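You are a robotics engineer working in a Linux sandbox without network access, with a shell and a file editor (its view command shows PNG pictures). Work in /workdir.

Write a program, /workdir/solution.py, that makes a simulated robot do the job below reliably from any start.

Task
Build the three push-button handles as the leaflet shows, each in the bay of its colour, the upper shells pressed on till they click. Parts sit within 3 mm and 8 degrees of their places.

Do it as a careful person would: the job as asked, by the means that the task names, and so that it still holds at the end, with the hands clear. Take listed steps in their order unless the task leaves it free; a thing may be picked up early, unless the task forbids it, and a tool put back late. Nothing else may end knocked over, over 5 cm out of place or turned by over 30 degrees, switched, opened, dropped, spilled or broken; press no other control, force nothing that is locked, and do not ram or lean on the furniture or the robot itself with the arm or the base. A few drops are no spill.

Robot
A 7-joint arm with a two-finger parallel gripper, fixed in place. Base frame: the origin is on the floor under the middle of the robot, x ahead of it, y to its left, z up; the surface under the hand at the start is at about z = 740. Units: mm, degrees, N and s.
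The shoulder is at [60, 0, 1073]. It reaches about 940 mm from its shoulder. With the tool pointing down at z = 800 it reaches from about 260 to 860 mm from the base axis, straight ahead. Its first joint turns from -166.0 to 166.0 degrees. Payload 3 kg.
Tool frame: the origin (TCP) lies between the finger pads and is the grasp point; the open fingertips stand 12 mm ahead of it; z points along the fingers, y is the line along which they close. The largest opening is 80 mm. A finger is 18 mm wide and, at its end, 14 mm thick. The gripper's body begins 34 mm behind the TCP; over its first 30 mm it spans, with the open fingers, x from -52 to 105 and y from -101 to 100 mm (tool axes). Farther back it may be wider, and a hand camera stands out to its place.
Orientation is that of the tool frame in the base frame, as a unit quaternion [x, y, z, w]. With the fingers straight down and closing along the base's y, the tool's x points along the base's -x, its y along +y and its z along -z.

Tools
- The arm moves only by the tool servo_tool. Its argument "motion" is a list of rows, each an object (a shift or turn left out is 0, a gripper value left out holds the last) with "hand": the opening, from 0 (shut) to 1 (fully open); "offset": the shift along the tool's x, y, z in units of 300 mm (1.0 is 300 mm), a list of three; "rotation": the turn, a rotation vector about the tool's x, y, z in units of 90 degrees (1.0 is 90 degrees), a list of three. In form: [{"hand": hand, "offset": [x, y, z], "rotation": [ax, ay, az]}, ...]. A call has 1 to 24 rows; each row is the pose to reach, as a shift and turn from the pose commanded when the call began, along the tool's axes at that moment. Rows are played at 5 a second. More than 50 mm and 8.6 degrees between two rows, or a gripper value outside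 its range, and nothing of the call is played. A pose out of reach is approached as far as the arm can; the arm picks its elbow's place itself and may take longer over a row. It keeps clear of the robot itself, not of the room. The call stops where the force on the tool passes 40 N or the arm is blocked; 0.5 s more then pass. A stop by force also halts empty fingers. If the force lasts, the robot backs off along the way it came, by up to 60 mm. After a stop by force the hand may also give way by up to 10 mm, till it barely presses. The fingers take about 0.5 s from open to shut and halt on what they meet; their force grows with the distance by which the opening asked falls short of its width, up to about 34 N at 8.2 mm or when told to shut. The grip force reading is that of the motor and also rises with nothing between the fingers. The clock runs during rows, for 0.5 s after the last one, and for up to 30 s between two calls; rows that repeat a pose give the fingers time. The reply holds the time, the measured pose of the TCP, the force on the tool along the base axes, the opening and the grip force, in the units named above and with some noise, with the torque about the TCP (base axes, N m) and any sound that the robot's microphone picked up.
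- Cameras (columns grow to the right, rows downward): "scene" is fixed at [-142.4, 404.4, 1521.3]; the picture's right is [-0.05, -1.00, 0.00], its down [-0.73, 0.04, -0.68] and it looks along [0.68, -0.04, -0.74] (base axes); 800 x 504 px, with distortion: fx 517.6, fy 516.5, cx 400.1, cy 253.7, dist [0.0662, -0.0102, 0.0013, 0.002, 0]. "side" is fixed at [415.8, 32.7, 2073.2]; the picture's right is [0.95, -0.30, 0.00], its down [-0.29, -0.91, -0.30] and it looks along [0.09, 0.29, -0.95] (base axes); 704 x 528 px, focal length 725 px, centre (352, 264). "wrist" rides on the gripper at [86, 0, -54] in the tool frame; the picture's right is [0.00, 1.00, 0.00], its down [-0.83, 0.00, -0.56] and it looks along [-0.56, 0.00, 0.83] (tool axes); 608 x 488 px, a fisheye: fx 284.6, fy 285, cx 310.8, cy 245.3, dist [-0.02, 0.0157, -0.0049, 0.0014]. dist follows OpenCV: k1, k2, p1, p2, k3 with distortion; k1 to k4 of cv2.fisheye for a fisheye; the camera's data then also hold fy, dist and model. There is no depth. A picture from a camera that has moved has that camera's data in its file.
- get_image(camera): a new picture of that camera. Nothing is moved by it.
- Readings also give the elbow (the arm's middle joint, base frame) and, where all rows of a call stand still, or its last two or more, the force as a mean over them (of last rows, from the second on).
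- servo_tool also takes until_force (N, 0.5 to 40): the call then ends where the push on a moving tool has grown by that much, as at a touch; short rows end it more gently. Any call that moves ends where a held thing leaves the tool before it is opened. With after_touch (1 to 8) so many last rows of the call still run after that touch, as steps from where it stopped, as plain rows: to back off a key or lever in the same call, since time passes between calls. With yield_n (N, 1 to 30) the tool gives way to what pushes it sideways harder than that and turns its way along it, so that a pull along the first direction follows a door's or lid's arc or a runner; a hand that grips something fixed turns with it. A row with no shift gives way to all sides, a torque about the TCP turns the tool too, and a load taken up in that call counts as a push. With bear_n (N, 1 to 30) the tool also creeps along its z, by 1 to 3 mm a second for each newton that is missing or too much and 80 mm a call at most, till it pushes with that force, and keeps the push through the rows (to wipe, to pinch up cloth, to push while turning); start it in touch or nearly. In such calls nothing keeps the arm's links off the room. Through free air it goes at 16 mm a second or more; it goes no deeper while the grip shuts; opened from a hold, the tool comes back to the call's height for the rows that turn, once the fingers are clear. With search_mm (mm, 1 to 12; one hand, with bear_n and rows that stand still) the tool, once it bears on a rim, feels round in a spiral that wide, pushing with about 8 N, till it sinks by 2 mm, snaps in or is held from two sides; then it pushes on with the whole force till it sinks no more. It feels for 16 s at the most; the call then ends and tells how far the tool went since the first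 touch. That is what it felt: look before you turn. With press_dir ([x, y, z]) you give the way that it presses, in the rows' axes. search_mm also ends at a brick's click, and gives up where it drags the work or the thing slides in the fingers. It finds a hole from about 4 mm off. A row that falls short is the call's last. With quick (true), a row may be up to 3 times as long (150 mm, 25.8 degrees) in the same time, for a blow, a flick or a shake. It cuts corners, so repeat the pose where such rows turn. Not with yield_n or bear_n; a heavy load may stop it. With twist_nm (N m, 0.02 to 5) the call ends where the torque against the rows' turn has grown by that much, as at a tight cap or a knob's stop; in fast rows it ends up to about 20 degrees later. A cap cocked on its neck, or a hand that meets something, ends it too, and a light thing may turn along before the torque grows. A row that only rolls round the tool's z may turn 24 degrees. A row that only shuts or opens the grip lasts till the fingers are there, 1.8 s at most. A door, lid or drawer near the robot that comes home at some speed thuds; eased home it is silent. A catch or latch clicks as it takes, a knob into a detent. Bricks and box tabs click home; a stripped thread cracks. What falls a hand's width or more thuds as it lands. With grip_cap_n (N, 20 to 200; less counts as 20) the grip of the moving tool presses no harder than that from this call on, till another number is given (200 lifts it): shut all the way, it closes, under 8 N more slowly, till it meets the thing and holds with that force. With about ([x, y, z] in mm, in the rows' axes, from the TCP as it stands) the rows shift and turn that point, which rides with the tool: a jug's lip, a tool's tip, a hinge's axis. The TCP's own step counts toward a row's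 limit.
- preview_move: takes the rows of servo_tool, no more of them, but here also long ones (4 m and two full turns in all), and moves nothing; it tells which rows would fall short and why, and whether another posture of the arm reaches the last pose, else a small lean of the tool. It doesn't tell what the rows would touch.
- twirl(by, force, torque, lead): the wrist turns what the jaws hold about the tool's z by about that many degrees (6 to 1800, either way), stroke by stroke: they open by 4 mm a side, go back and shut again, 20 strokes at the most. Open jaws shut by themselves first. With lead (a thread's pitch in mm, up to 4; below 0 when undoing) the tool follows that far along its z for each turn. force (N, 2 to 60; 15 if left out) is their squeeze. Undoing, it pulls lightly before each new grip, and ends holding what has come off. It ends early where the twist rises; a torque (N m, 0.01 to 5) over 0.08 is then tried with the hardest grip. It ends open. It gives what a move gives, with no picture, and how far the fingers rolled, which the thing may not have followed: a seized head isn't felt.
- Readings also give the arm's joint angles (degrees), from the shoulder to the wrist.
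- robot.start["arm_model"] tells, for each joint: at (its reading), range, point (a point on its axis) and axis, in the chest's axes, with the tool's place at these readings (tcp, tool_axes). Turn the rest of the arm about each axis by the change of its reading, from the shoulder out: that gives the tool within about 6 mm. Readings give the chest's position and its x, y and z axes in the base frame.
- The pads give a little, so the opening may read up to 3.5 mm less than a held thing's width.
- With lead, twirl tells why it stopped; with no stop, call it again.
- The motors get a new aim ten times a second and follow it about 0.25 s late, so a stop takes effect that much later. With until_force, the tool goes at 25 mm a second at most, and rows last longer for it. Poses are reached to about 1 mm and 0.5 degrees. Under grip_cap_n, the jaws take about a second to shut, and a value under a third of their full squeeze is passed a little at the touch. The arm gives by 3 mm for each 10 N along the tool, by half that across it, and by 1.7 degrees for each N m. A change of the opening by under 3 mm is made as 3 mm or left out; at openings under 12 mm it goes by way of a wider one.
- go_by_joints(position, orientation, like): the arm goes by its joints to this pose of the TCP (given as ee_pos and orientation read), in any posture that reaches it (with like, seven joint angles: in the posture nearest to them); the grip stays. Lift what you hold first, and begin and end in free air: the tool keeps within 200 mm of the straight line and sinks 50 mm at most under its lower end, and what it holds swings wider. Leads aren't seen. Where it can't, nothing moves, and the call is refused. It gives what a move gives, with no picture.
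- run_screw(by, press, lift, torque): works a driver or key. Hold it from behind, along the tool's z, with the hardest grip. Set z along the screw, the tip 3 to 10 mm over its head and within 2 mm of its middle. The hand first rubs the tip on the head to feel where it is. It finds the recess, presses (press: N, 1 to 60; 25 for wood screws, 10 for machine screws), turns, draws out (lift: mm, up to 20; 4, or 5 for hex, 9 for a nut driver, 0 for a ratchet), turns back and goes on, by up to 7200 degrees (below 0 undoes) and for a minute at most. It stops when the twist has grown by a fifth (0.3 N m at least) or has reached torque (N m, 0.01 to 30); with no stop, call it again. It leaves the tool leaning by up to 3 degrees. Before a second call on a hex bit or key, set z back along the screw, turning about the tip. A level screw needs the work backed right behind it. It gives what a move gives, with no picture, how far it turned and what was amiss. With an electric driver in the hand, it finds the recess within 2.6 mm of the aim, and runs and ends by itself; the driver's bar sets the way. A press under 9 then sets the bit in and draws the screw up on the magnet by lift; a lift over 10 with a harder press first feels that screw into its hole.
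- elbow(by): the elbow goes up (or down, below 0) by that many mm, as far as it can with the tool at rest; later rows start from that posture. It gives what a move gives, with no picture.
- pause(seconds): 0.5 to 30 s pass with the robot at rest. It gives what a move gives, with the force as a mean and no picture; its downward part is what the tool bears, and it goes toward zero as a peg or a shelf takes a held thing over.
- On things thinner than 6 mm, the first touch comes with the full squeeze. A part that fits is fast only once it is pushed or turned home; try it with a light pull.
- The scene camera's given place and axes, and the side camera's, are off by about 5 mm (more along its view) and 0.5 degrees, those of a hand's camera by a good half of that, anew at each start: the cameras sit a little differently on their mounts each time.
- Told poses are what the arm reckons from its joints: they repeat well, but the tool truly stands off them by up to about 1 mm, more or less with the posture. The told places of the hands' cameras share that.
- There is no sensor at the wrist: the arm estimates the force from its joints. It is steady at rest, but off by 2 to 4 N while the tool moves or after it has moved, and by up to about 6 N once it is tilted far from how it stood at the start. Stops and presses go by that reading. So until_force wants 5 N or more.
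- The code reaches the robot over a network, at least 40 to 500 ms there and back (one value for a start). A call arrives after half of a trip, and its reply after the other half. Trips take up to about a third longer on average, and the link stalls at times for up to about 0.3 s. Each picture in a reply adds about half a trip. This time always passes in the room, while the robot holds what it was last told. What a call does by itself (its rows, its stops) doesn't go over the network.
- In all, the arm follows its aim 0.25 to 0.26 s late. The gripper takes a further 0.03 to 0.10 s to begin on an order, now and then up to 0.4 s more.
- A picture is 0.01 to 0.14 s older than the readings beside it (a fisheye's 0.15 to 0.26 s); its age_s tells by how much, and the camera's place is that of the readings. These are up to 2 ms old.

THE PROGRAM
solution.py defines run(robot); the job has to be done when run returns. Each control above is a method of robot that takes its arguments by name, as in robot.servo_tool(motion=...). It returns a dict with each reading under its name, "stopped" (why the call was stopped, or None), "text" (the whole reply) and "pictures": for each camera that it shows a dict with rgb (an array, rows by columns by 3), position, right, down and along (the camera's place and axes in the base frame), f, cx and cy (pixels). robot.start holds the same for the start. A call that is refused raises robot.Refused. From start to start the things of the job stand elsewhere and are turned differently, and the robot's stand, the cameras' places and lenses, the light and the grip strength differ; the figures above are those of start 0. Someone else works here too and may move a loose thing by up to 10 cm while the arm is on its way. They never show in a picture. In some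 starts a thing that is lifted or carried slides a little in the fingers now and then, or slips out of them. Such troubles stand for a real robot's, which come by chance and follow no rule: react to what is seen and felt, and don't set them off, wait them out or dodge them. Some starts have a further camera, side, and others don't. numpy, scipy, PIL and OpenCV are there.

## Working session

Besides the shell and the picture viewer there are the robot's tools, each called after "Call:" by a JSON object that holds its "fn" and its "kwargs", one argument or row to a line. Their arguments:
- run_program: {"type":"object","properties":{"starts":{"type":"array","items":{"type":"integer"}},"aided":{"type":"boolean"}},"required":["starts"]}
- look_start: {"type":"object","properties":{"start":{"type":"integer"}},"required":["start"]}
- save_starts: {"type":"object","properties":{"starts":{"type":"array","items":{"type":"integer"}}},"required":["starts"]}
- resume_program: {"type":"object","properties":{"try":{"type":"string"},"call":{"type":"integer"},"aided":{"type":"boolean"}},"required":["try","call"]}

Start 0 reads:
time_s: 0.0
ee_pos: [388.3, 155.2, 1082.0]
orientation: [0.0, 1.0, -0.001, 0.0]
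wrist_force: [0.0, 0.0, 0.0]
moment: [0.0, 0.0, 0.0]
finger_gap: 80.1
gripper_force: 0.0
joint angles: [23.4, -33.6, 1.7, 149.3, 1.0, 64.3, 24.4]
elbow: [-38.0, -40.1, 1381.9]
chest position: [-0.0, 0.0, 1073.0]
chest axes: [[1.0, 0.0, 0.0], [0.0, 1.0, 0.0], [0.0, 0.0, 1.0]]
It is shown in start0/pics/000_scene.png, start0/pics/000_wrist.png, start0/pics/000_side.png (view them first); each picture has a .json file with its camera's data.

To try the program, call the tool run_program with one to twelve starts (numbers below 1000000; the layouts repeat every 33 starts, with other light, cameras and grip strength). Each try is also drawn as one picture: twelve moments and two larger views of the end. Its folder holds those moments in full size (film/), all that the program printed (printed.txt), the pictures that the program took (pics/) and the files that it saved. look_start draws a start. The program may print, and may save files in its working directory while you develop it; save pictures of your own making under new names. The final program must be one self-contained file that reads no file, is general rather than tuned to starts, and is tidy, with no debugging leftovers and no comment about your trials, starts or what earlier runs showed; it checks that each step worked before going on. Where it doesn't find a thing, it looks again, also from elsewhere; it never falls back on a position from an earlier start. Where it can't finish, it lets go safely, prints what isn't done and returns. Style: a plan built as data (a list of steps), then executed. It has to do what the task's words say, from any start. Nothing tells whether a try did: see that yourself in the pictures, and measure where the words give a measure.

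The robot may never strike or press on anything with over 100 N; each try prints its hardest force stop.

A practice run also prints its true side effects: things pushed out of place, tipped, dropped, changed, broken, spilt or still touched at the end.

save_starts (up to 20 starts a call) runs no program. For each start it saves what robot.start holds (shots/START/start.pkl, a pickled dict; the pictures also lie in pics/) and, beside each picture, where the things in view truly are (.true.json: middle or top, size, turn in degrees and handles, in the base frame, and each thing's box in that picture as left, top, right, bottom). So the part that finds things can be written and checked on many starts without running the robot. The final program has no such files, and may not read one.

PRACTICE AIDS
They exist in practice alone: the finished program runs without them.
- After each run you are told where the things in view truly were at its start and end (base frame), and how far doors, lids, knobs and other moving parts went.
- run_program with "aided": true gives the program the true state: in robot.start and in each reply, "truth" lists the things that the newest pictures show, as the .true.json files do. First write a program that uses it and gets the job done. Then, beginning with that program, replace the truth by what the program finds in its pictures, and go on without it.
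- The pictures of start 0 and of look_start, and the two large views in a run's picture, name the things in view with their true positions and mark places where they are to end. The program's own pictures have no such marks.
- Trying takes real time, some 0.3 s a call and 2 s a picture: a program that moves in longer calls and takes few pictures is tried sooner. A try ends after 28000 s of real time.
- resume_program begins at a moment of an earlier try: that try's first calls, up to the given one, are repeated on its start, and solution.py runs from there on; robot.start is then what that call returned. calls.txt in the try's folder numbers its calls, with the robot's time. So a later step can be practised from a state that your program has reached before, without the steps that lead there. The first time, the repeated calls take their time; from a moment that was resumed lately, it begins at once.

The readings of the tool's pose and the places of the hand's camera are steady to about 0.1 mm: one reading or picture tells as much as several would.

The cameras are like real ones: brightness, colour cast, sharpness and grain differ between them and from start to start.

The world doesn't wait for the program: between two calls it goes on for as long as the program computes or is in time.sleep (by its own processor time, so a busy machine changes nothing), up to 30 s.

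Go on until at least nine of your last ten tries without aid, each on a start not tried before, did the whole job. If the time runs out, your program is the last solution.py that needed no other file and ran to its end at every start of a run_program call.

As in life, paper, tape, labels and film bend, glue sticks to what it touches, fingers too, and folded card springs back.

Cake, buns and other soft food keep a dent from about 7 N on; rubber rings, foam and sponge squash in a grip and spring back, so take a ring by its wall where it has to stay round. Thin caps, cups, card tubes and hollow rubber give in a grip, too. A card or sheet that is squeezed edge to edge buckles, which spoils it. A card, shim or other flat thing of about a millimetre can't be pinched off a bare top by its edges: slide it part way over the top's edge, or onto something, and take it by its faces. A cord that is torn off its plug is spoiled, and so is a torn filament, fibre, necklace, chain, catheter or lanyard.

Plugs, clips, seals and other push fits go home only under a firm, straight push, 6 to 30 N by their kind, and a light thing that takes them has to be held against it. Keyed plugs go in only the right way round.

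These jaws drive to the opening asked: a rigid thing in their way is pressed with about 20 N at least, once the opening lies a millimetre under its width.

```bash
cd /workdir && ls -laR . | head -50 && cat start0/pics/*.json; nproc; free -g; python3 -c "import cv2, scipy, numpy, sys; print(sys.version, cv2.__version__, scipy.__version__, numpy.__version__)"; pip list 2>/dev/null
```

```text
.:
total 16
drwxr-xr-x  4 agent agent 4096 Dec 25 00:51 .
drwxr-xr-x 22 root  root  4096 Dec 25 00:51 ..
drwxr-xr-x  2 agent agent 4096 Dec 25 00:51 pics
drwxr-xr-x  3 agent agent 4096 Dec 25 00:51 start0

./pics:
total 8
drwxr-xr-x 2 agent agent 4096 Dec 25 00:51 .
drwxr-xr-x 4 agent agent 4096 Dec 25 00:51 ..

./start0:
total 12
drwxr-xr-x 3 agent agent 4096 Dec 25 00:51 .
drwxr-xr-x 4 agent agent 4096 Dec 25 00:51 ..
drwxr-xr-x 2 agent agent 4096 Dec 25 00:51 pics

./start0/pics:
total 1588
drwxr-xr-x 2 agent agent   4096 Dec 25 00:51 .
drwxr-xr-x 3 agent agent   4096 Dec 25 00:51 ..
-rw-r--r-- 1 agent agent    274 Jan  1  1970 000_scene.json
-rw-r--r-- 1 agent agent 616729 Jan  1  1970 000_scene.png
-rw-r--r-- 1 agent agent    195 Jan  1  1970 000_side.json
-rw-r--r-- 1 agent agent 552543 Jan  1  1970 000_side.png
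-rw-r--r-- 1 agent agent    270 Jan  1  1970 000_wrist.json
-rw-r--r-- 1 agent agent 431891 Jan  1  1970 000_wrist.png
{"position": [-142.4, 404.4, 1521.3], "right": [-0.054, -0.9985, 0.0], "down": [-0.7341, 0.0397, -0.6778], "along": [0.6769, -0.0366, -0.7352], "f": 517.6, "cx": 400.1, "cy": 253.7, "fy": 516.5, "dist": [0.0662, -0.0102, 0.0013, 0.002, 0], "model": "radial", "age_s": 0.084}{"position": [415.8, 32.7, 2073.2], "right": [0.9527, -0.3038, 0.0], "down": [-0.2897, -0.9085, -0.3011], "along": [0.0915, 0.2868, -0.9536], "f": 725.3, "cx": 352.0, "cy": 264.0, "age_s": 0.099}{"position": [302.1, 155.2, 1136.7], "right": [-0.0009, 1.0, -0.0012], "down": [0.8273, 0.0013, 0.5619], "along": [0.5619, -0.0005, -0.8273], "f": 284.6, "cx": 310.8, "cy": 245.3, "fy": 285.0, "dist": [-0.02, 0.0157, -0.0049, 0.0014], "model": "fisheye", "age_s": 0.196}2
               total        used        free      shared  buff/cache   available
Mem:               3           0           3           0           0           3
Swap:              0           0           0
3.13.15 (main, Aug  5 2026, 12:25:43) [GCC 15.3.0] 4.12.0 1.16.1 2.3.5
```

View /workdir/start0/pics/000_scene.png

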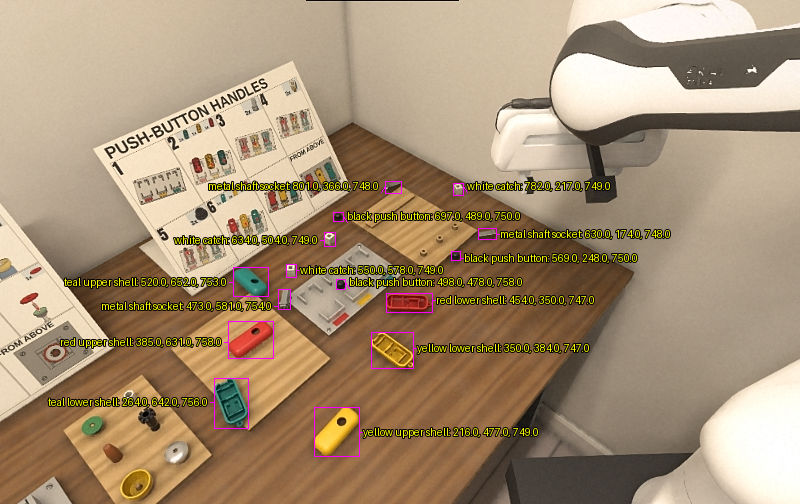

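View /workdir/start0/pics/000_wrist.png

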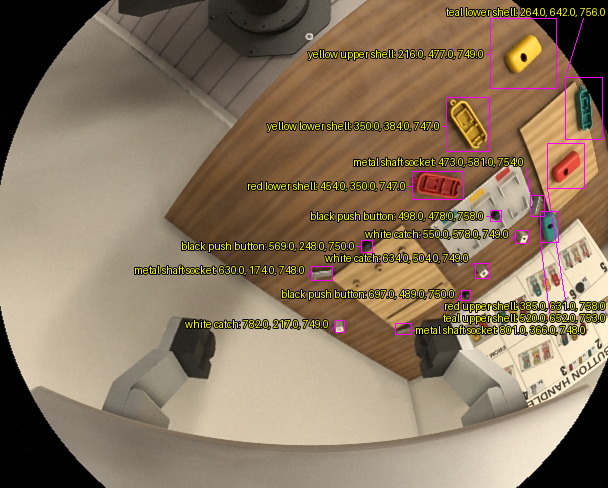

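View /workdir/start0/pics/000_side.png

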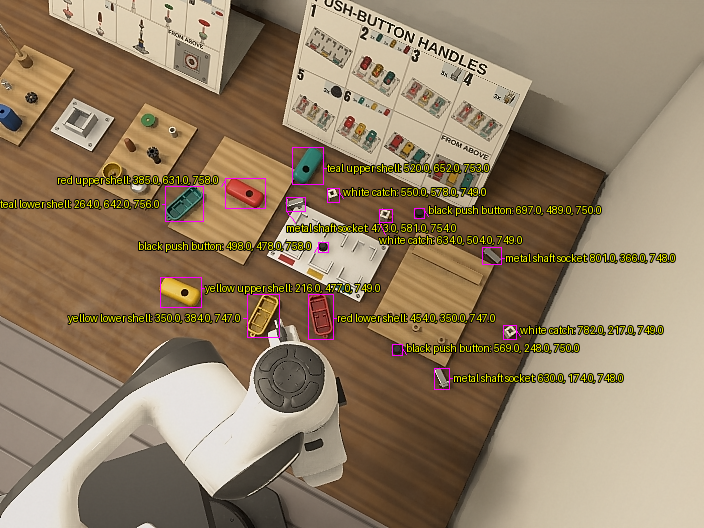

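Call:
{"fn": "save_starts", "kwargs": {
  "starts": [0,1,2,3,4,5,6,7,8,9,10,11,12,13,14,15,16,17,18,19]
}}

```text
shots/0: start.pkl, pics/000_scene.true.json, pics/000_wrist.true.json, pics/000_side.true.json
shots/1: start.pkl, pics/000_scene.true.json, pics/000_wrist.true.json, pics/000_side.true.json
shots/2: start.pkl, pics/000_scene.true.json, pics/000_wrist.true.json, pics/000_side.true.json
shots/3: start.pkl, pics/000_scene.true.json, pics/000_wrist.true.json, pics/000_side.true.json
shots/4: start.pkl, pics/000_scene.true.json, pics/000_wrist.true.json, pics/000_side.true.json
shots/5: start.pkl, pics/000_scene.true.json, pics/000_wrist.true.json, pics/000_side.true.json
shots/6: start.pkl, pics/000_scene.true.json, pics/000_wrist.true.json, pics/000_side.true.json
shots/7: start.pkl, pics/000_scene.true.json, pics/000_wrist.true.json, pics/000_side.true.json
shots/8: start.pkl, pics/000_scene.true.json, pics/000_wrist.true.json, pics/000_side.true.json
shots/9: start.pkl, pics/000_scene.true.json, pics/000_wrist.true.json, pics/000_side.true.json
shots/10: start.pkl, pics/000_scene.true.json, pics/000_wrist.true.json, pics/000_side.true.json
shots/11: start.pkl, pics/000_scene.true.json, pics/000_wrist.true.json, pics/000_side.true.json
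shots/12: start.pkl, pics/000_scene.true.json, pics/000_wrist.true.json, pics/000_side.true.json
shots/13: start.pkl, pics/000_scene.true.json, pics/000_wrist.true.json, pics/000_side.true.json
shots/14: start.pkl, pics/000_scene.true.json, pics/000_wrist.true.json, pics/000_side.true.json
shots/15: start.pkl, pics/000_scene.true.json, pics/000_wrist.true.json, pics/000_side.true.json
shots/16: start.pkl, pics/000_scene.true.json, pics/000_wrist.true.json, pics/000_side.true.json
shots/17: start.pkl, pics/000_scene.true.json, pics/000_wrist.true.json, pics/000_side.true.json
shots/18: start.pkl, pics/000_scene.true.json, pics/000_wrist.true.json, pics/000_side.true.json
shots/19: start.pkl, pics/000_scene.true.json, pics/000_wrist.true.json, pics/000_side.true.json
```

```bash
cd /workdir && ls shots/0 shots/0/pics shots/1/pics; cat shots/0/pics/000_scene.true.json; echo; python3 -c "
import pickle
d=pickle.load(open('shots/0/start.pkl','rb'))
for k,v in d.items():
    if k=='pictures':
        for c,p in v.items():
            print(c,{kk:(vv.shape if kk=='rgb' else vv) for kk,vv in p.items()})
    else: print(k,repr(v))
"
```

```text
shots/0:
pics
start.pkl

shots/0/pics:
000_scene.json
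000_scene.png
000_scene.true.json
000_side.json
000_side.png
000_side.true.json
000_wrist.json
000_wrist.png
000_wrist.true.json

shots/1/pics:
000_scene.json
000_scene.png
000_scene.true.json
000_side.json
000_side.png
000_side.true.json
000_wrist.json
000_wrist.png
000_wrist.true.json
{"time_s": 0.0, "things": [{"name": "red lower shell", "centre": [454.0, 350.0, 747.0], "size": [34.0, 85.0, 15.0], "yaw": 175.0, "tilt": 0, "foot_top_z": [740.0, 755.0], "box": [386, 293, 432, 312]}, {"name": "metal shaft socket", "centre": [473.0, 581.0, 754.0], "size": [18.0, 36.0, 18.0], "yaw": -99.0, "tilt": 19, "foot_top_z": [739.0, 769.0], "box": [278, 289, 290, 309]}, {"name": "white catch", "centre": [550.0, 578.0, 749.0], "size": [16.0, 22.0, 19.0], "yaw": 93.0, "tilt": 0, "foot_top_z": [740.0, 759.0], "box": [286, 264, 296, 277]}, {"name": "black push button", "centre": [569.0, 248.0, 750.0], "size": [19.0, 19.0, 20.0], "yaw": -113.0, "tilt": 0, "foot_top_z": [740.0, 760.0], "box": [451, 251, 460, 260]}, {"name": "yellow lower shell", "centre": [350.0, 384.0, 747.0], "size": [34.0, 85.0, 15.0], "yaw": 137.0, "tilt": 0, "foot_top_z": [740.0, 755.0], "box": [371, 332, 413, 368]}, {"name": "metal shaft socket", "centre": [630.0, 174.0, 748.0], "size": [18.0, 36.0, 18.0], "yaw": 5.0, "tilt": 6, "foot_top_z": [737.0, 759.0], "box": [478, 228, 496, 239]}, {"name": "white catch", "centre": [782.0, 217.0, 749.0], "size": [16.0, 22.0, 19.0], "yaw": 107.0, "tilt": 0, "foot_top_z": [740.0, 759.0], "box": [453, 183, 463, 195]}, {"name": "black push button", "centre": [697.0, 489.0, 750.0], "size": [19.0, 19.0, 20.0], "yaw": 102.0, "tilt": 0, "foot_top_z": [740.0, 760.0], "box": [333, 212, 343, 221]}, {"name": "teal lower shell", "centre": [264.0, 642.0, 756.0], "size": [34.0, 85.0, 15.0],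 "yaw": 118.0, "tilt": 0, "foot_top_z": [749.0, 764.0], "box": [214, 378, 248, 428]}, {"name": "metal shaft socket", "centre": [801.0, 366.0, 748.0], "size": [18.0, 36.0, 18.0], "yaw": -150.0, "tilt": 6, "foot_top_z": [737.0, 759.0], "box": [385, 181, 401, 193]}, {"name": "white catch", "centre": [634.0, 504.0, 749.0], "size": [16.0, 22.0, 19.0], "yaw": 52.0, "tilt": 0, "foot_top_z": [740.0, 759.0], "box": [324, 232, 335, 246]}, {"name": "black push button", "centre": [498.0, 478.0, 758.0], "size": [19.0, 19.0, 20.0], "yaw": -4.0, "tilt": 0, "foot_top_z": [748.0, 768.0], "box": [336, 279, 345, 289]}, {"name": "red upper shell", "centre": [385.0, 631.0, 758.0], "size": [34.0, 78.0, 18.0], "yaw": -137.0, "tilt": 0, "foot_top_z": [749.0, 767.0], "box": [228, 321, 273, 358]}, {"name": "yellow upper shell", "centre": [216.0, 477.0, 749.0], "size": [34.0, 78.0, 18.0], "yaw": -131.0, "tilt": 0, "foot_top_z": [740.0, 758.0], "box": [314, 407, 359, 456]}, {"name": "teal upper shell", "centre": [520.0, 652.0, 753.0], "size": [34.0, 78.0, 18.0], "yaw": 133.0, "tilt": 21, "foot_top_z": [738.0, 768.0], "box": [233, 267, 268, 296]}]}
stopped None
text 'time_s: 0.0\nee_pos: [388.3, 155.2, 1082.0]\norientation: [0.0, 1.0, -0.001, 0.0]\nwrist_force: [0.0, 0.0, 0.0]\nmoment: [0.0, 0.0, 0.0]\nfinger_gap: 80.1\ngripper_force: 0.0\njoint angles: [23.4, -33.6, 1.7, 149.3, 1.0, 64.3, 24.4]\nelbow: [-38.0, -40.1, 1381.9]\nchest position: [-0.0, 0.0, 1073.0]\nchest axes: [[1.0, 0.0, 0.0], [0.0, 1.0, 0.0], [0.0, 0.0, 1.0]]'
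time_s 0.0
ee_pos [388.3, 155.2, 1082.0]
orientation [0.0, 1.0, -0.001, 0.0]
wrist_force [0.0, 0.0, 0.0]
moment [0.0, 0.0, 0.0]
finger_gap 80.1
gripper_force 0.0
joint angles [23.4, -33.6, 1.7, 149.3, 1.0, 64.3, 24.4]
elbow [-38.0, -40.1, 1381.9]
chest position [-0.0, 0.0, 1073.0]
chest axes [[1.0, 0.0, 0.0], [0.0, 1.0, 0.0], [0.0, 0.0, 1.0]]
scene {'position': array([-142.4,  404.4, 1521.3]), 'right': array([-0.054 , -0.9985,  0.    ]), 'down': array([-0.7341,  0.0397, -0.6778]), 'along': array([ 0.6769, -0.0366, -0.7352]), 'f': 517.6, 'cx': 400.1, 'cy': 253.7, 'fy': 516.5, 'dist': array([ 0.0662, -0.0102,  0.0013,  0.002 ,  0.    ]), 'model': 'radial', 'age_s': 0.084, 'rgb': (504, 800, 3)}
wrist {'position': array([ 302.1,  155.2, 1136.7]), 'right': array([-9.0e-04,  1.0e+00, -1.2e-03]), 'down': array([0.8273, 0.0013, 0.5619]), 'along': array([ 5.619e-01, -5.000e-04, -8.273e-01]), 'f': 284.6, 'cx': 310.8, 'cy': 245.3, 'fy': 285.0, 'dist': array([-0.02  ,  0.0157, -0.0049,  0.0014]), 'model': 'fisheye', 'age_s': 0.196, 'rgb': (488, 608, 3)}
side {'position': array([ 415.8,   32.7, 2073.2]), 'right': array([ 0.9527, -0.3038,  0.    ]), 'down': array([-0.2897, -0.9085, -0.3011]), 'along': array([ 0.0915,  0.2868, -0.9536]), 'f': 725.3, 'cx': 352.0, 'cy': 264.0, 'age_s': 0.099, 'rgb': (528, 704, 3)}
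arm_model {'at': [23.38, -33.59, 1.74, 149.35, 1.0, 64.3, 24.41], 'range': [[-164.0, 164.0], [-99.0, 99.0], [-164.0, 164.0], [6.0, 174.0], [-164.0, 164.0], [-33.0, 179.0], [-209.0, 119.0]], 'point': [[60.0, 0.0, 0.0], [60.0, 0.0, 0.0], [-100.5, -69.4, 263.2], [-38.4, -39.8, 308.9], [308.6, 119.1, 216.2], [308.6, 119.1, 216.2], [388.7, 155.3, 109.1]], 'axis': [[0.0, 0.0, 1.0], [-0.3969, 0.9179, 0.0], [-0.5078, -0.2196, 0.833], [-0.4199, 0.9074, -0.0168], [0.8204, 0.3716, -0.4347], [-0.4131, 0.9107, -0.001], [-0.0007, -0.0014, -1.0]], 'slides': [False, False, False, False, False, False, False], 'tcp': [388.6, 155.1, 9.1], 'tool_axes': [[-1.0, 0.0002, 0.0007], [0.0002, 1.0, -0.0014], [-0.0007, -0.0014, -1.0]]}
```

Call:
{"fn": "save_starts", "kwargs": {
  "starts": [20,21,22,23,24,25,26,27,28,29,30,31,32,33,34,35,36,37,38,39]
}}

```text
shots/20: start.pkl, pics/000_scene.true.json, pics/000_wrist.true.json, pics/000_side.true.json
shots/21: start.pkl, pics/000_scene.true.json, pics/000_wrist.true.json, pics/000_side.true.json
shots/22: start.pkl, pics/000_scene.true.json, pics/000_wrist.true.json, pics/000_side.true.json
shots/23: start.pkl, pics/000_scene.true.json, pics/000_wrist.true.json, pics/000_side.true.json
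shots/24: start.pkl, pics/000_scene.true.json, pics/000_wrist.true.json, pics/000_side.true.json
shots/25: start.pkl, pics/000_scene.true.json, pics/000_wrist.true.json, pics/000_side.true.json
shots/26: start.pkl, pics/000_scene.true.json, pics/000_wrist.true.json, pics/000_side.true.json
shots/27: start.pkl, pics/000_scene.true.json, pics/000_wrist.true.json, pics/000_side.true.json
shots/28: start.pkl, pics/000_scene.true.json, pics/000_wrist.true.json, pics/000_side.true.json
shots/29: start.pkl, pics/000_scene.true.json, pics/000_wrist.true.json, pics/000_side.true.json
shots/30: start.pkl, pics/000_scene.true.json, pics/000_wrist.true.json, pics/000_side.true.json
shots/31: start.pkl, pics/000_scene.true.json, pics/000_wrist.true.json, pics/000_side.true.json
shots/32: start.pkl, pics/000_scene.true.json, pics/000_wrist.true.json, pics/000_side.true.json
shots/33: start.pkl, pics/000_scene.true.json, pics/000_wrist.true.json, pics/000_side.true.json
shots/34: start.pkl, pics/000_scene.true.json, pics/000_wrist.true.json, pics/000_side.true.json
shots/35: start.pkl, pics/000_scene.true.json, pics/000_wrist.true.json, pics/000_side.true.json
shots/36: start.pkl, pics/000_scene.true.json, pics/000_wrist.true.json, pics/000_side.true.json
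shots/37: start.pkl, pics/000_scene.true.json, pics/000_wrist.true.json, pics/000_side.true.json
shots/38: start.pkl, pics/000_scene.true.json, pics/000_wrist.true.json, pics/000_side.true.json
shots/39: start.pkl, pics/000_scene.true.json, pics/000_wrist.true.json, pics/000_side.true.json
```

```bash
cd /workdir && mkdir -p v && python3 -c "
import cv2, numpy as np
for g in range(5):
    ims=[]
    for s in range(g*4,g*4+4):
        im=cv2.imread(f'shots/{s}/pics/000_scene.png'); print(s,im.shape)
        im=cv2.resize(im,(800,504)); cv2.putText(im,str(s),(10,30),0,1,(0,0,255),2); ims.append(im)
    cv2.imwrite(f'v/scene{g}.png',np.vstack([np.hstack(ims[:2]),np.hstack(ims[2:])]))
"
```

```text
0 (504, 800, 3)
1 (504, 800, 3)
2 (504, 800, 3)
3 (504, 800, 3)
4 (504, 800, 3)
5 (504, 800, 3)
6 (504, 800, 3)
7 (504, 800, 3)
8 (504, 800, 3)
9 (504, 800, 3)
10 (504, 800, 3)
11 (504, 800, 3)
12 (504, 800, 3)
13 (504, 800, 3)
14 (504, 800, 3)
15 (504, 800, 3)
16 (504, 800, 3)
17 (504, 800, 3)
18 (504, 800, 3)
19 (504, 800, 3)
```

View /workdir/v/scene0.png

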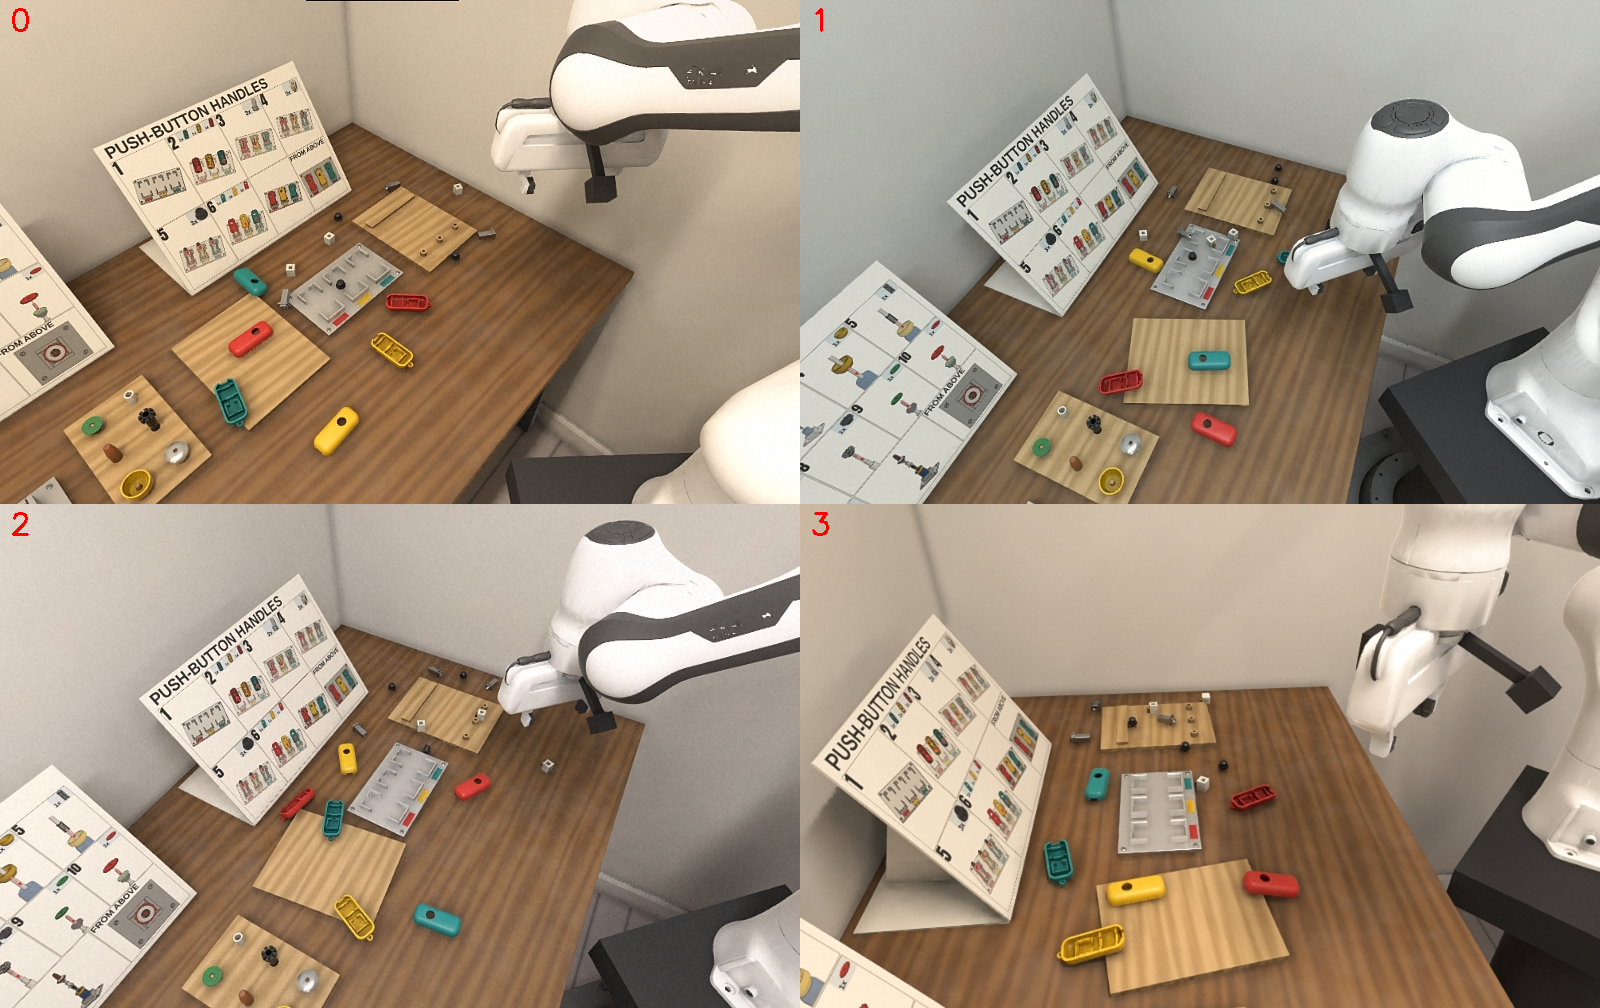

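View /workdir/v/scene1.png

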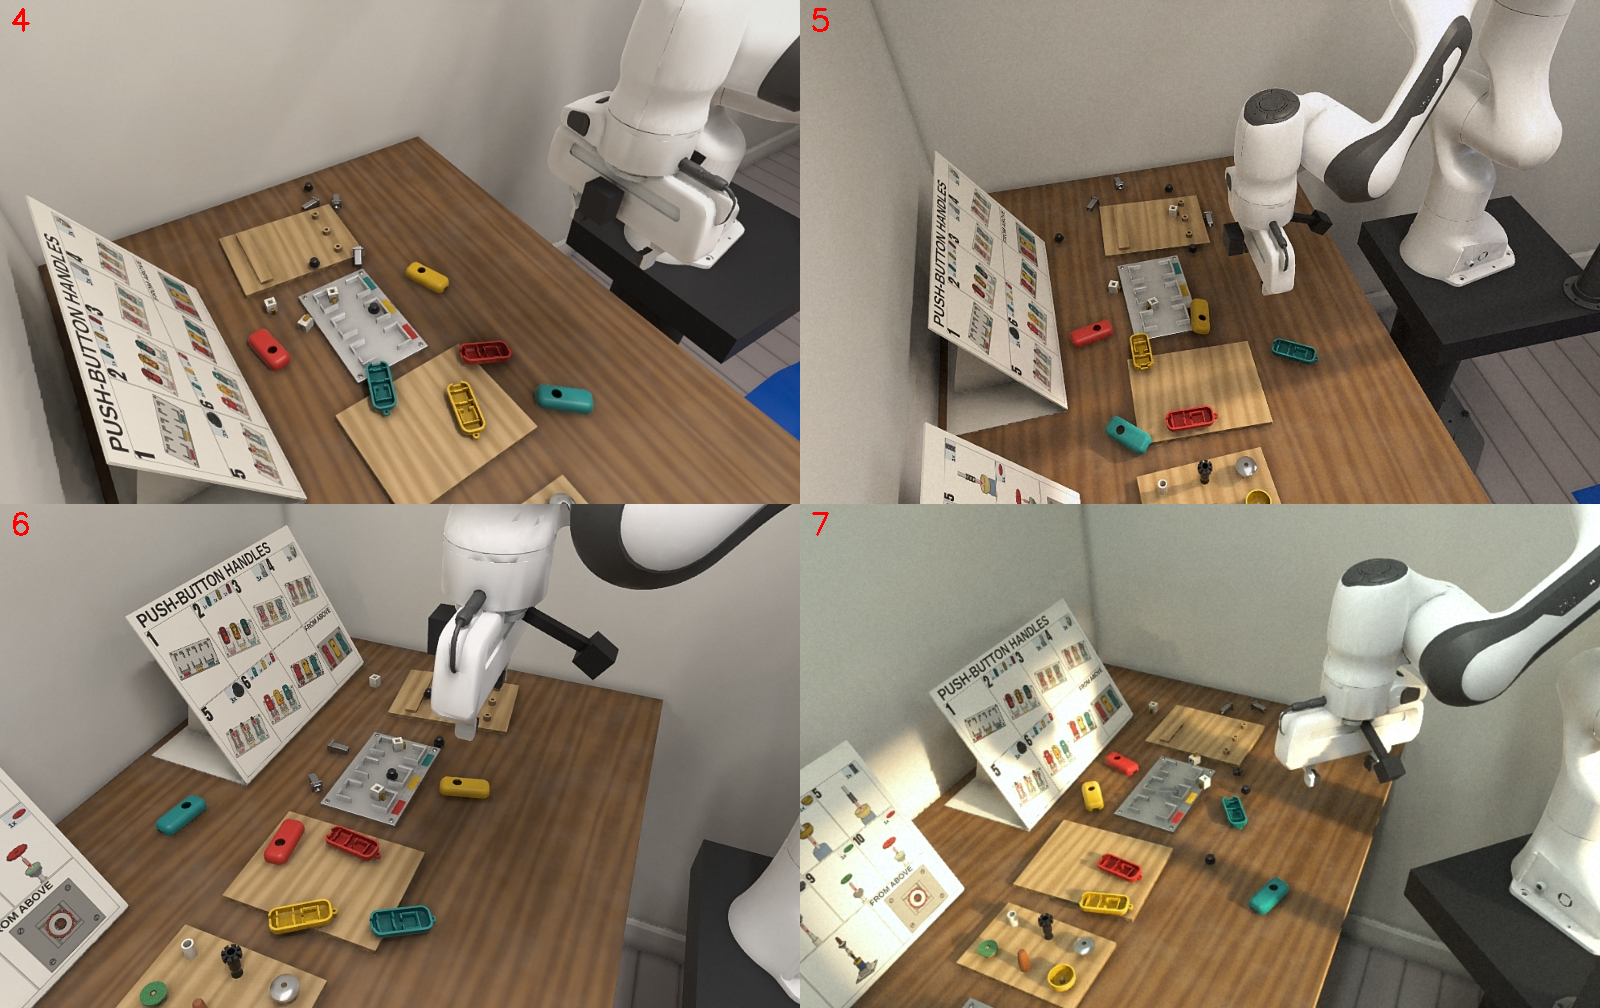

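```bash
cd /workdir && python3 -c "
import json,glob,pickle
import numpy as np
for s in range(40):
    th={}
    for f in glob.glob(f'shots/{s}/pics/*.true.json'):
        for t in json.load(open(f))['things']:
            th[(t['name'],tuple(t['centre']))]=t
    d=pickle.load(open(f'shots/{s}/start.pkl','rb'))
    T=list(th.values())
    r=[np.hypot(t['centre'][0]-60,t['centre'][1]) for t in T]
    print(s,len(T),list(d['pictures']),d['ee_pos'],d['chest position'],'r %.0f-%.0f'%(min(r),max(r)),'zmin',min(t['foot_top_z'][0] for t in T), [(t['name'].split()[-2][:3]+t['name'].split()[-1][:3],t['tilt']) for t in T if t['tilt']>7])
print(set(t['name'] for t in T))
"
```

```text
0 15 ['scene', 'wrist', 'side'] [388.3, 155.2, 1082.0] [-0.0, 0.0, 1073.0] r 481-826 zmin 737.0 [('shasoc', 19), ('uppshe', 21)]
1 16 ['scene', 'wrist', 'side'] [271.7, 301.3, 981.4] [0.1, 0.1, 1073.2] r 471-819 zmin 737.0 [('lowshe', 14), ('shasoc', 21)]
2 16 ['scene', 'wrist', 'side'] [437.9, 208.8, 990.5] [-0.1, -0.1, 1072.8] r 462-848 zmin 733.0 [('lowshe', 37), ('pusbut', 47)]
3 16 ['scene', 'wrist', 'side'] [214.7, 418.1, 1064.6] [0.0, -0.1, 1072.9] r 501-884 zmin 737.0 [('lowshe', 12), ('whicat', 90), ('uppshe', 13)]
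4 16 ['scene', 'wrist', 'side'] [438.9, 122.1, 1025.2] [0.0, 0.0, 1073.0] r 436-742 zmin 737.0 [('lowshe', 10), ('whicat', 90), ('shasoc', 24)]
5 16 ['scene', 'wrist', 'side'] [512.8, 159.7, 981.9] [-0.1, 0.2, 1072.8] r 408-783 zmin 737.0 [('shasoc', 90), ('uppshe', 19), ('uppshe', 21)]
6 16 ['scene', 'wrist', 'side'] [439.9, 122.1, 1067.0] [-0.0, 0.1, 1073.0] r 459-831 zmin 737.0 [('lowshe', 11)]
7 15 ['scene', 'wrist', 'side'] [144.6, 398.3, 1024.6] [-0.0, 0.0, 1073.1] r 489-882 zmin 733.0 [('pusbut', 107), ('whicat', 90)]
8 15 ['scene', 'wrist', 'side'] [464.1, -29.1, 992.0] [-0.0, -0.2, 1073.1] r 459-813 zmin 738.0 [('lowshe', 16), ('shasoc', 14), ('shasoc', 10), ('shasoc', 10), ('uppshe', 21), ('uppshe', 21)]
9 16 ['scene', 'wrist', 'side'] [439.4, 191.9, 1078.5] [0.1, 0.0, 1073.1] r 470-820 zmin 733.0 [('lowshe', 31), ('pusbut', 107)]
10 16 ['scene', 'wrist', 'side'] [363.3, 151.0, 1066.1] [0.1, 0.1, 1072.8] r 417-843 zmin 736.0 [('uppshe', 14), ('uppshe', 16)]
11 15 ['scene', 'wrist', 'side'] [199.0, -356.1, 1029.9] [-0.1, -0.2, 1073.0] r 423-831 zmin 737.0 [('shasoc', 23), ('shasoc', 24), ('uppshe', 21)]
12 16 ['scene', 'wrist', 'side'] [382.9, -156.9, 985.5] [0.1, 0.0, 1072.9] r 450-769 zmin 737.0 [('lowshe', 26), ('shasoc', 90), ('pusbut', 176)]
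13 16 ['scene', 'wrist', 'side'] [394.4, 154.1, 986.0] [0.1, 0.0, 1073.0] r 433-764 zmin 737.0 [('shasoc', 22)]
14 16 ['scene', 'wrist', 'side'] [440.6, -113.7, 990.5] [0.1, 0.1, 1073.1] r 361-851 zmin 736.0 [('lowshe', 14)]
15 16 ['scene', 'wrist', 'side'] [331.8, 353.4, 1077.1] [0.1, -0.0, 1072.9] r 459-819 zmin 737.0 [('lowshe', 9), ('whicat', 90)]
16 16 ['scene', 'wrist', 'side'] [313.5, -384.0, 1026.5] [-0.1, 0.2, 1072.9] r 416-795 zmin 735.0 [('shasoc', 14), ('lowshe', 24), ('pusbut', 107), ('lowshe', 12)]
17 16 ['scene', 'wrist', 'side'] [387.8, 235.8, 1061.1] [-0.0, 0.1, 1073.0] r 477-843 zmin 737.0 [('uppshe', 21)]
18 15 ['scene', 'wrist', 'side'] [421.1, -45.9, 1044.0] [-0.0, 0.1, 1073.1] r 494-847 zmin 737.0 [('lowshe', 27)]
19 16 ['scene', 'wrist', 'side'] [388.4, 133.0, 1088.3] [-0.1, -0.1, 1073.0] r 374-730 zmin 737.0 [('lowshe', 25)]
20 16 ['scene', 'wrist', 'side'] [424.4, 306.1, 1008.5] [0.0, -0.2, 1073.0] r 503-829 zmin 737.0 [('whicat', 90), ('lowshe', 11)]
21 15 ['scene', 'wrist', 'side'] [260.6, -293.6, 1025.0] [-0.1, 0.1, 1073.1] r 439-757 zmin 737.0 [('lowshe', 10), ('lowshe', 30)]
22 16 ['scene', 'wrist', 'side'] [476.2, 164.1, 986.6] [0.0, -0.1, 1072.9] r 432-877 zmin 737.0 [('shasoc', 22), ('pusbut', 107), ('uppshe', 18)]
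23 15 ['scene', 'wrist', 'side'] [331.2, -354.7, 1077.1] [0.1, -0.0, 1073.1] r 422-771 zmin 737.0 [('pusbut', 107), ('lowshe', 25), ('shasoc', 90), ('uppshe', 8)]
24 16 ['scene', 'wrist', 'side'] [410.4, 162.0, 980.4] [0.1, -0.1, 1073.0] r 401-776 zmin 735.0 [('pusbut', 107), ('pusbut', 107)]
25 16 ['scene', 'wrist', 'side'] [314.4, -444.2, 980.8] [0.1, -0.1, 1073.0] r 468-808 zmin 736.0 [('pusbut', 180), ('shasoc', 31), ('uppshe', 16), ('uppshe', 19)]
26 16 ['scene', 'wrist', 'side'] [455.2, 176.5, 985.9] [-0.2, -0.1, 1073.0] r 502-868 zmin 733.0 [('pusbut', 107), ('shasoc', 24), ('whicat', 90), ('shasoc', 41)]
27 16 ['scene', 'wrist', 'side'] [498.5, -39.0, 1041.7] [-0.1, -0.2, 1073.1] r 392-794 zmin 737.0 [('uppshe', 19)]
28 16 ['scene', 'wrist', 'side'] [405.6, -266.4, 1038.0] [0.1, -0.0, 1073.0] r 332-779 zmin 737.0 [('shasoc', 90), ('shasoc', 16), ('whicat', 90)]
29 16 ['scene', 'wrist', 'side'] [-189.8, 469.8, 1078.0] [-0.1, -0.1, 1073.0] r 550-837 zmin 737.0 [('uppshe', 12), ('uppshe', 15)]
30 16 ['scene', 'wrist', 'side'] [402.3, -270.8, 1027.2] [0.0, 0.0, 1072.9] r 413-790 zmin 737.0 [('lowshe', 14), ('shasoc', 15)]
31 16 ['scene', 'wrist', 'side'] [414.4, 252.6, 1009.3] [0.1, -0.1, 1073.0] r 431-776 zmin 737.0 [('whicat', 30), ('shasoc', 90)]
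32 16 ['scene', 'wrist', 'side'] [394.1, -228.3, 1020.7] [0.1, -0.1, 1073.1] r 402-865 zmin 738.0 [('shasoc', 12), ('shasoc', 16), ('uppshe', 21)]
33 16 ['scene', 'wrist', 'side'] [488.1, 126.0, 1022.9] [-0.1, -0.1, 1073.0] r 481-826 zmin 737.0 [('shasoc', 19), ('uppshe', 21)]
34 16 ['scene', 'wrist', 'side'] [436.4, 212.1, 1056.4] [0.1, 0.1, 1073.0] r 471-819 zmin 737.0 [('lowshe', 14), ('shasoc', 21)]
35 16 ['scene', 'wrist', 'side'] [153.3, 495.3, 1028.3] [-0.1, -0.1, 1073.0] r 462-848 zmin 733.0 [('lowshe', 37), ('pusbut', 47)]
36 16 ['scene', 'wrist', 'side'] [405.5, 266.6, 1028.0] [0.1, -0.1, 1073.1] r 501-884 zmin 737.0 [('lowshe', 12), ('whicat', 90), ('uppshe', 13)]
37 16 ['scene', 'wrist', 'side'] [397.4, 103.5, 1075.0] [0.1, 0.1, 1073.0] r 436-742 zmin 737.0 [('lowshe', 10), ('whicat', 90), ('shasoc', 24)]
38 16 ['scene', 'wrist', 'side'] [377.3, 304.6, 1042.6] [0.1, -0.2, 1073.1] r 408-783 zmin 737.0 [('shasoc', 90), ('uppshe', 19), ('uppshe', 21)]
39 16 ['scene', 'wrist', 'side'] [484.4, -28.7, 1018.8] [0.0, 0.1, 1073.1] r 459-831 zmin 737.0 [('lowshe', 11)]
{'yellow lower shell', 'black push button', 'white catch', 'yellow upper shell', 'teal lower shell', 'metal shaft socket', 'shell board', 'red upper shell', 'red lower shell', 'teal upper shell'}
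```

```bash
cd /workdir && python3 -c "
import json,glob
for s in [1,2,5,12]:
    print(s)
    th={}
    for f in glob.glob(f'shots/{s}/pics/*.true.json'):
        j=json.load(open(f))
        for t in j['things']:
            t.pop('box'); th[(t['name'],tuple(t['centre']))]=t
    print(j.keys())
    for t in th.values(): print('  ',t)
"; python3 -c "
import cv2
im=cv2.imread('/workdir/shots/6/pics/000_scene.png')
cv2.imwrite('/workdir/v/a.png',cv2.resize(im[10:300,110:400],None,fx=4,fy=4,interpolation=cv2.INTER_CUBIC))
"
```

```text
1Traceback (most recent call last):
  File "<string>", line 9, in <module>
    t.pop('box'); th[(t['name'],tuple(t['centre']))]=t
    ~~~~~^^^^^^^
KeyError: 'box'
```

View /workdir/v/a.png

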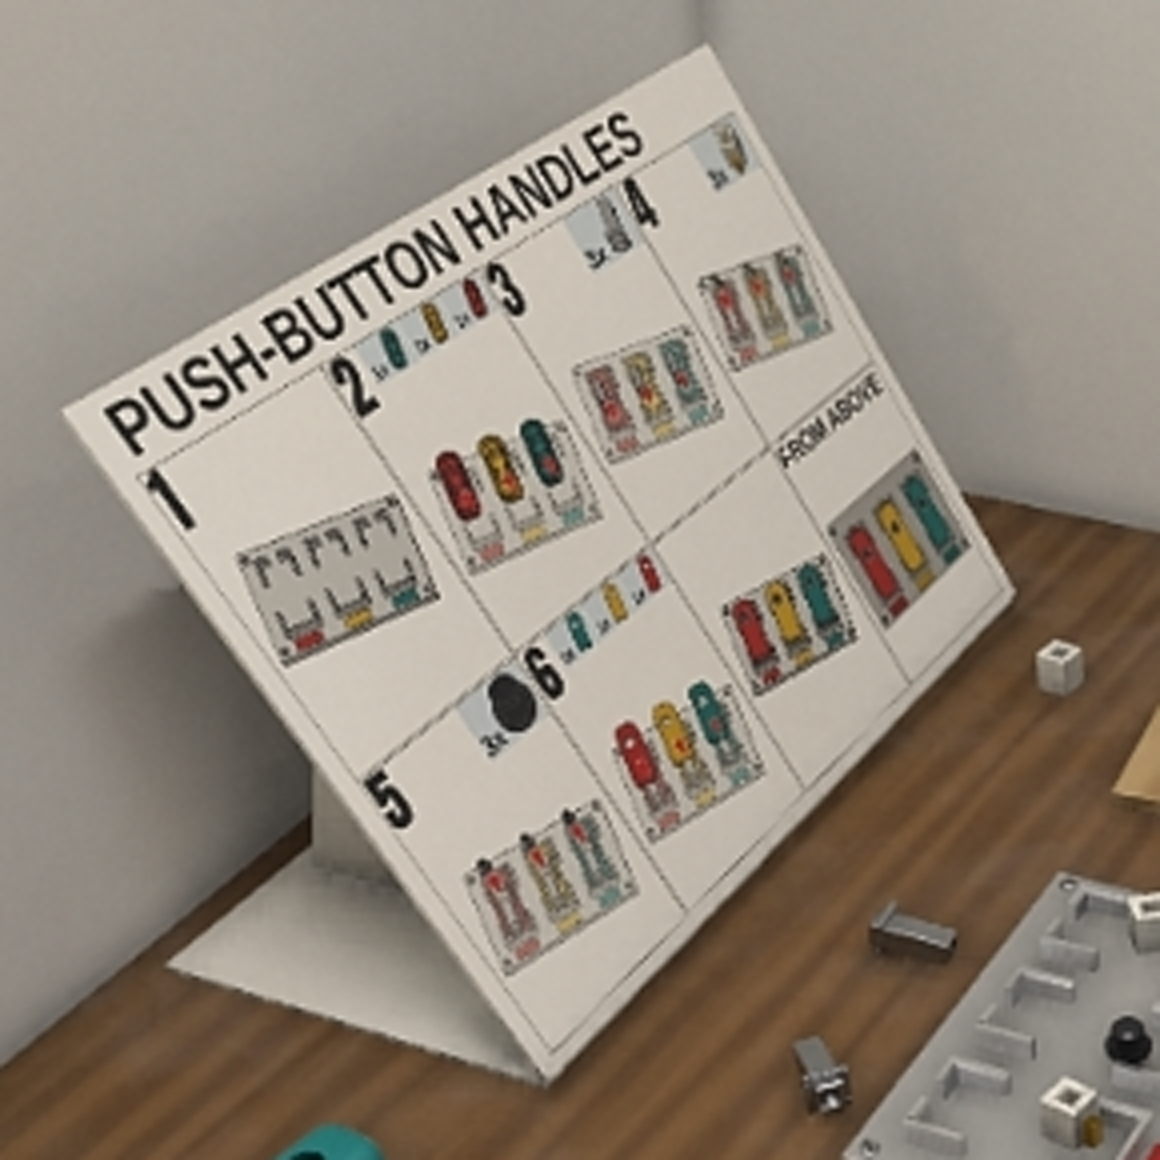

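Call:
{"fn": "look_start", "kwargs": {
  "start": 4
}}

```text
time_s: 0.0
ee_pos: [438.9, 122.1, 1025.2]
orientation: [0.0, 1.0, 0.0, 0.0]
wrist_force: [0.0, 0.0, 0.0]
moment: [0.0, 0.0, 0.0]
finger_gap: 80.0
gripper_force: 0.1
joint angles: [15.9, -22.9, 2.0, 149.7, 0.9, 53.1, 17.1]
elbow: [14.1, -10.1, 1395.9]
chest position: [0.0, 0.0, 1073.0]
chest axes: [[1.0, 0.0, 0.0], [0.0, 1.0, 0.0], [0.0, 0.0, 1.0]]
pictures: runs/003_start4/pics/000_scene.png, runs/003_start4/pics/000_wrist.png, runs/003_start4/pics/000_side.png
```

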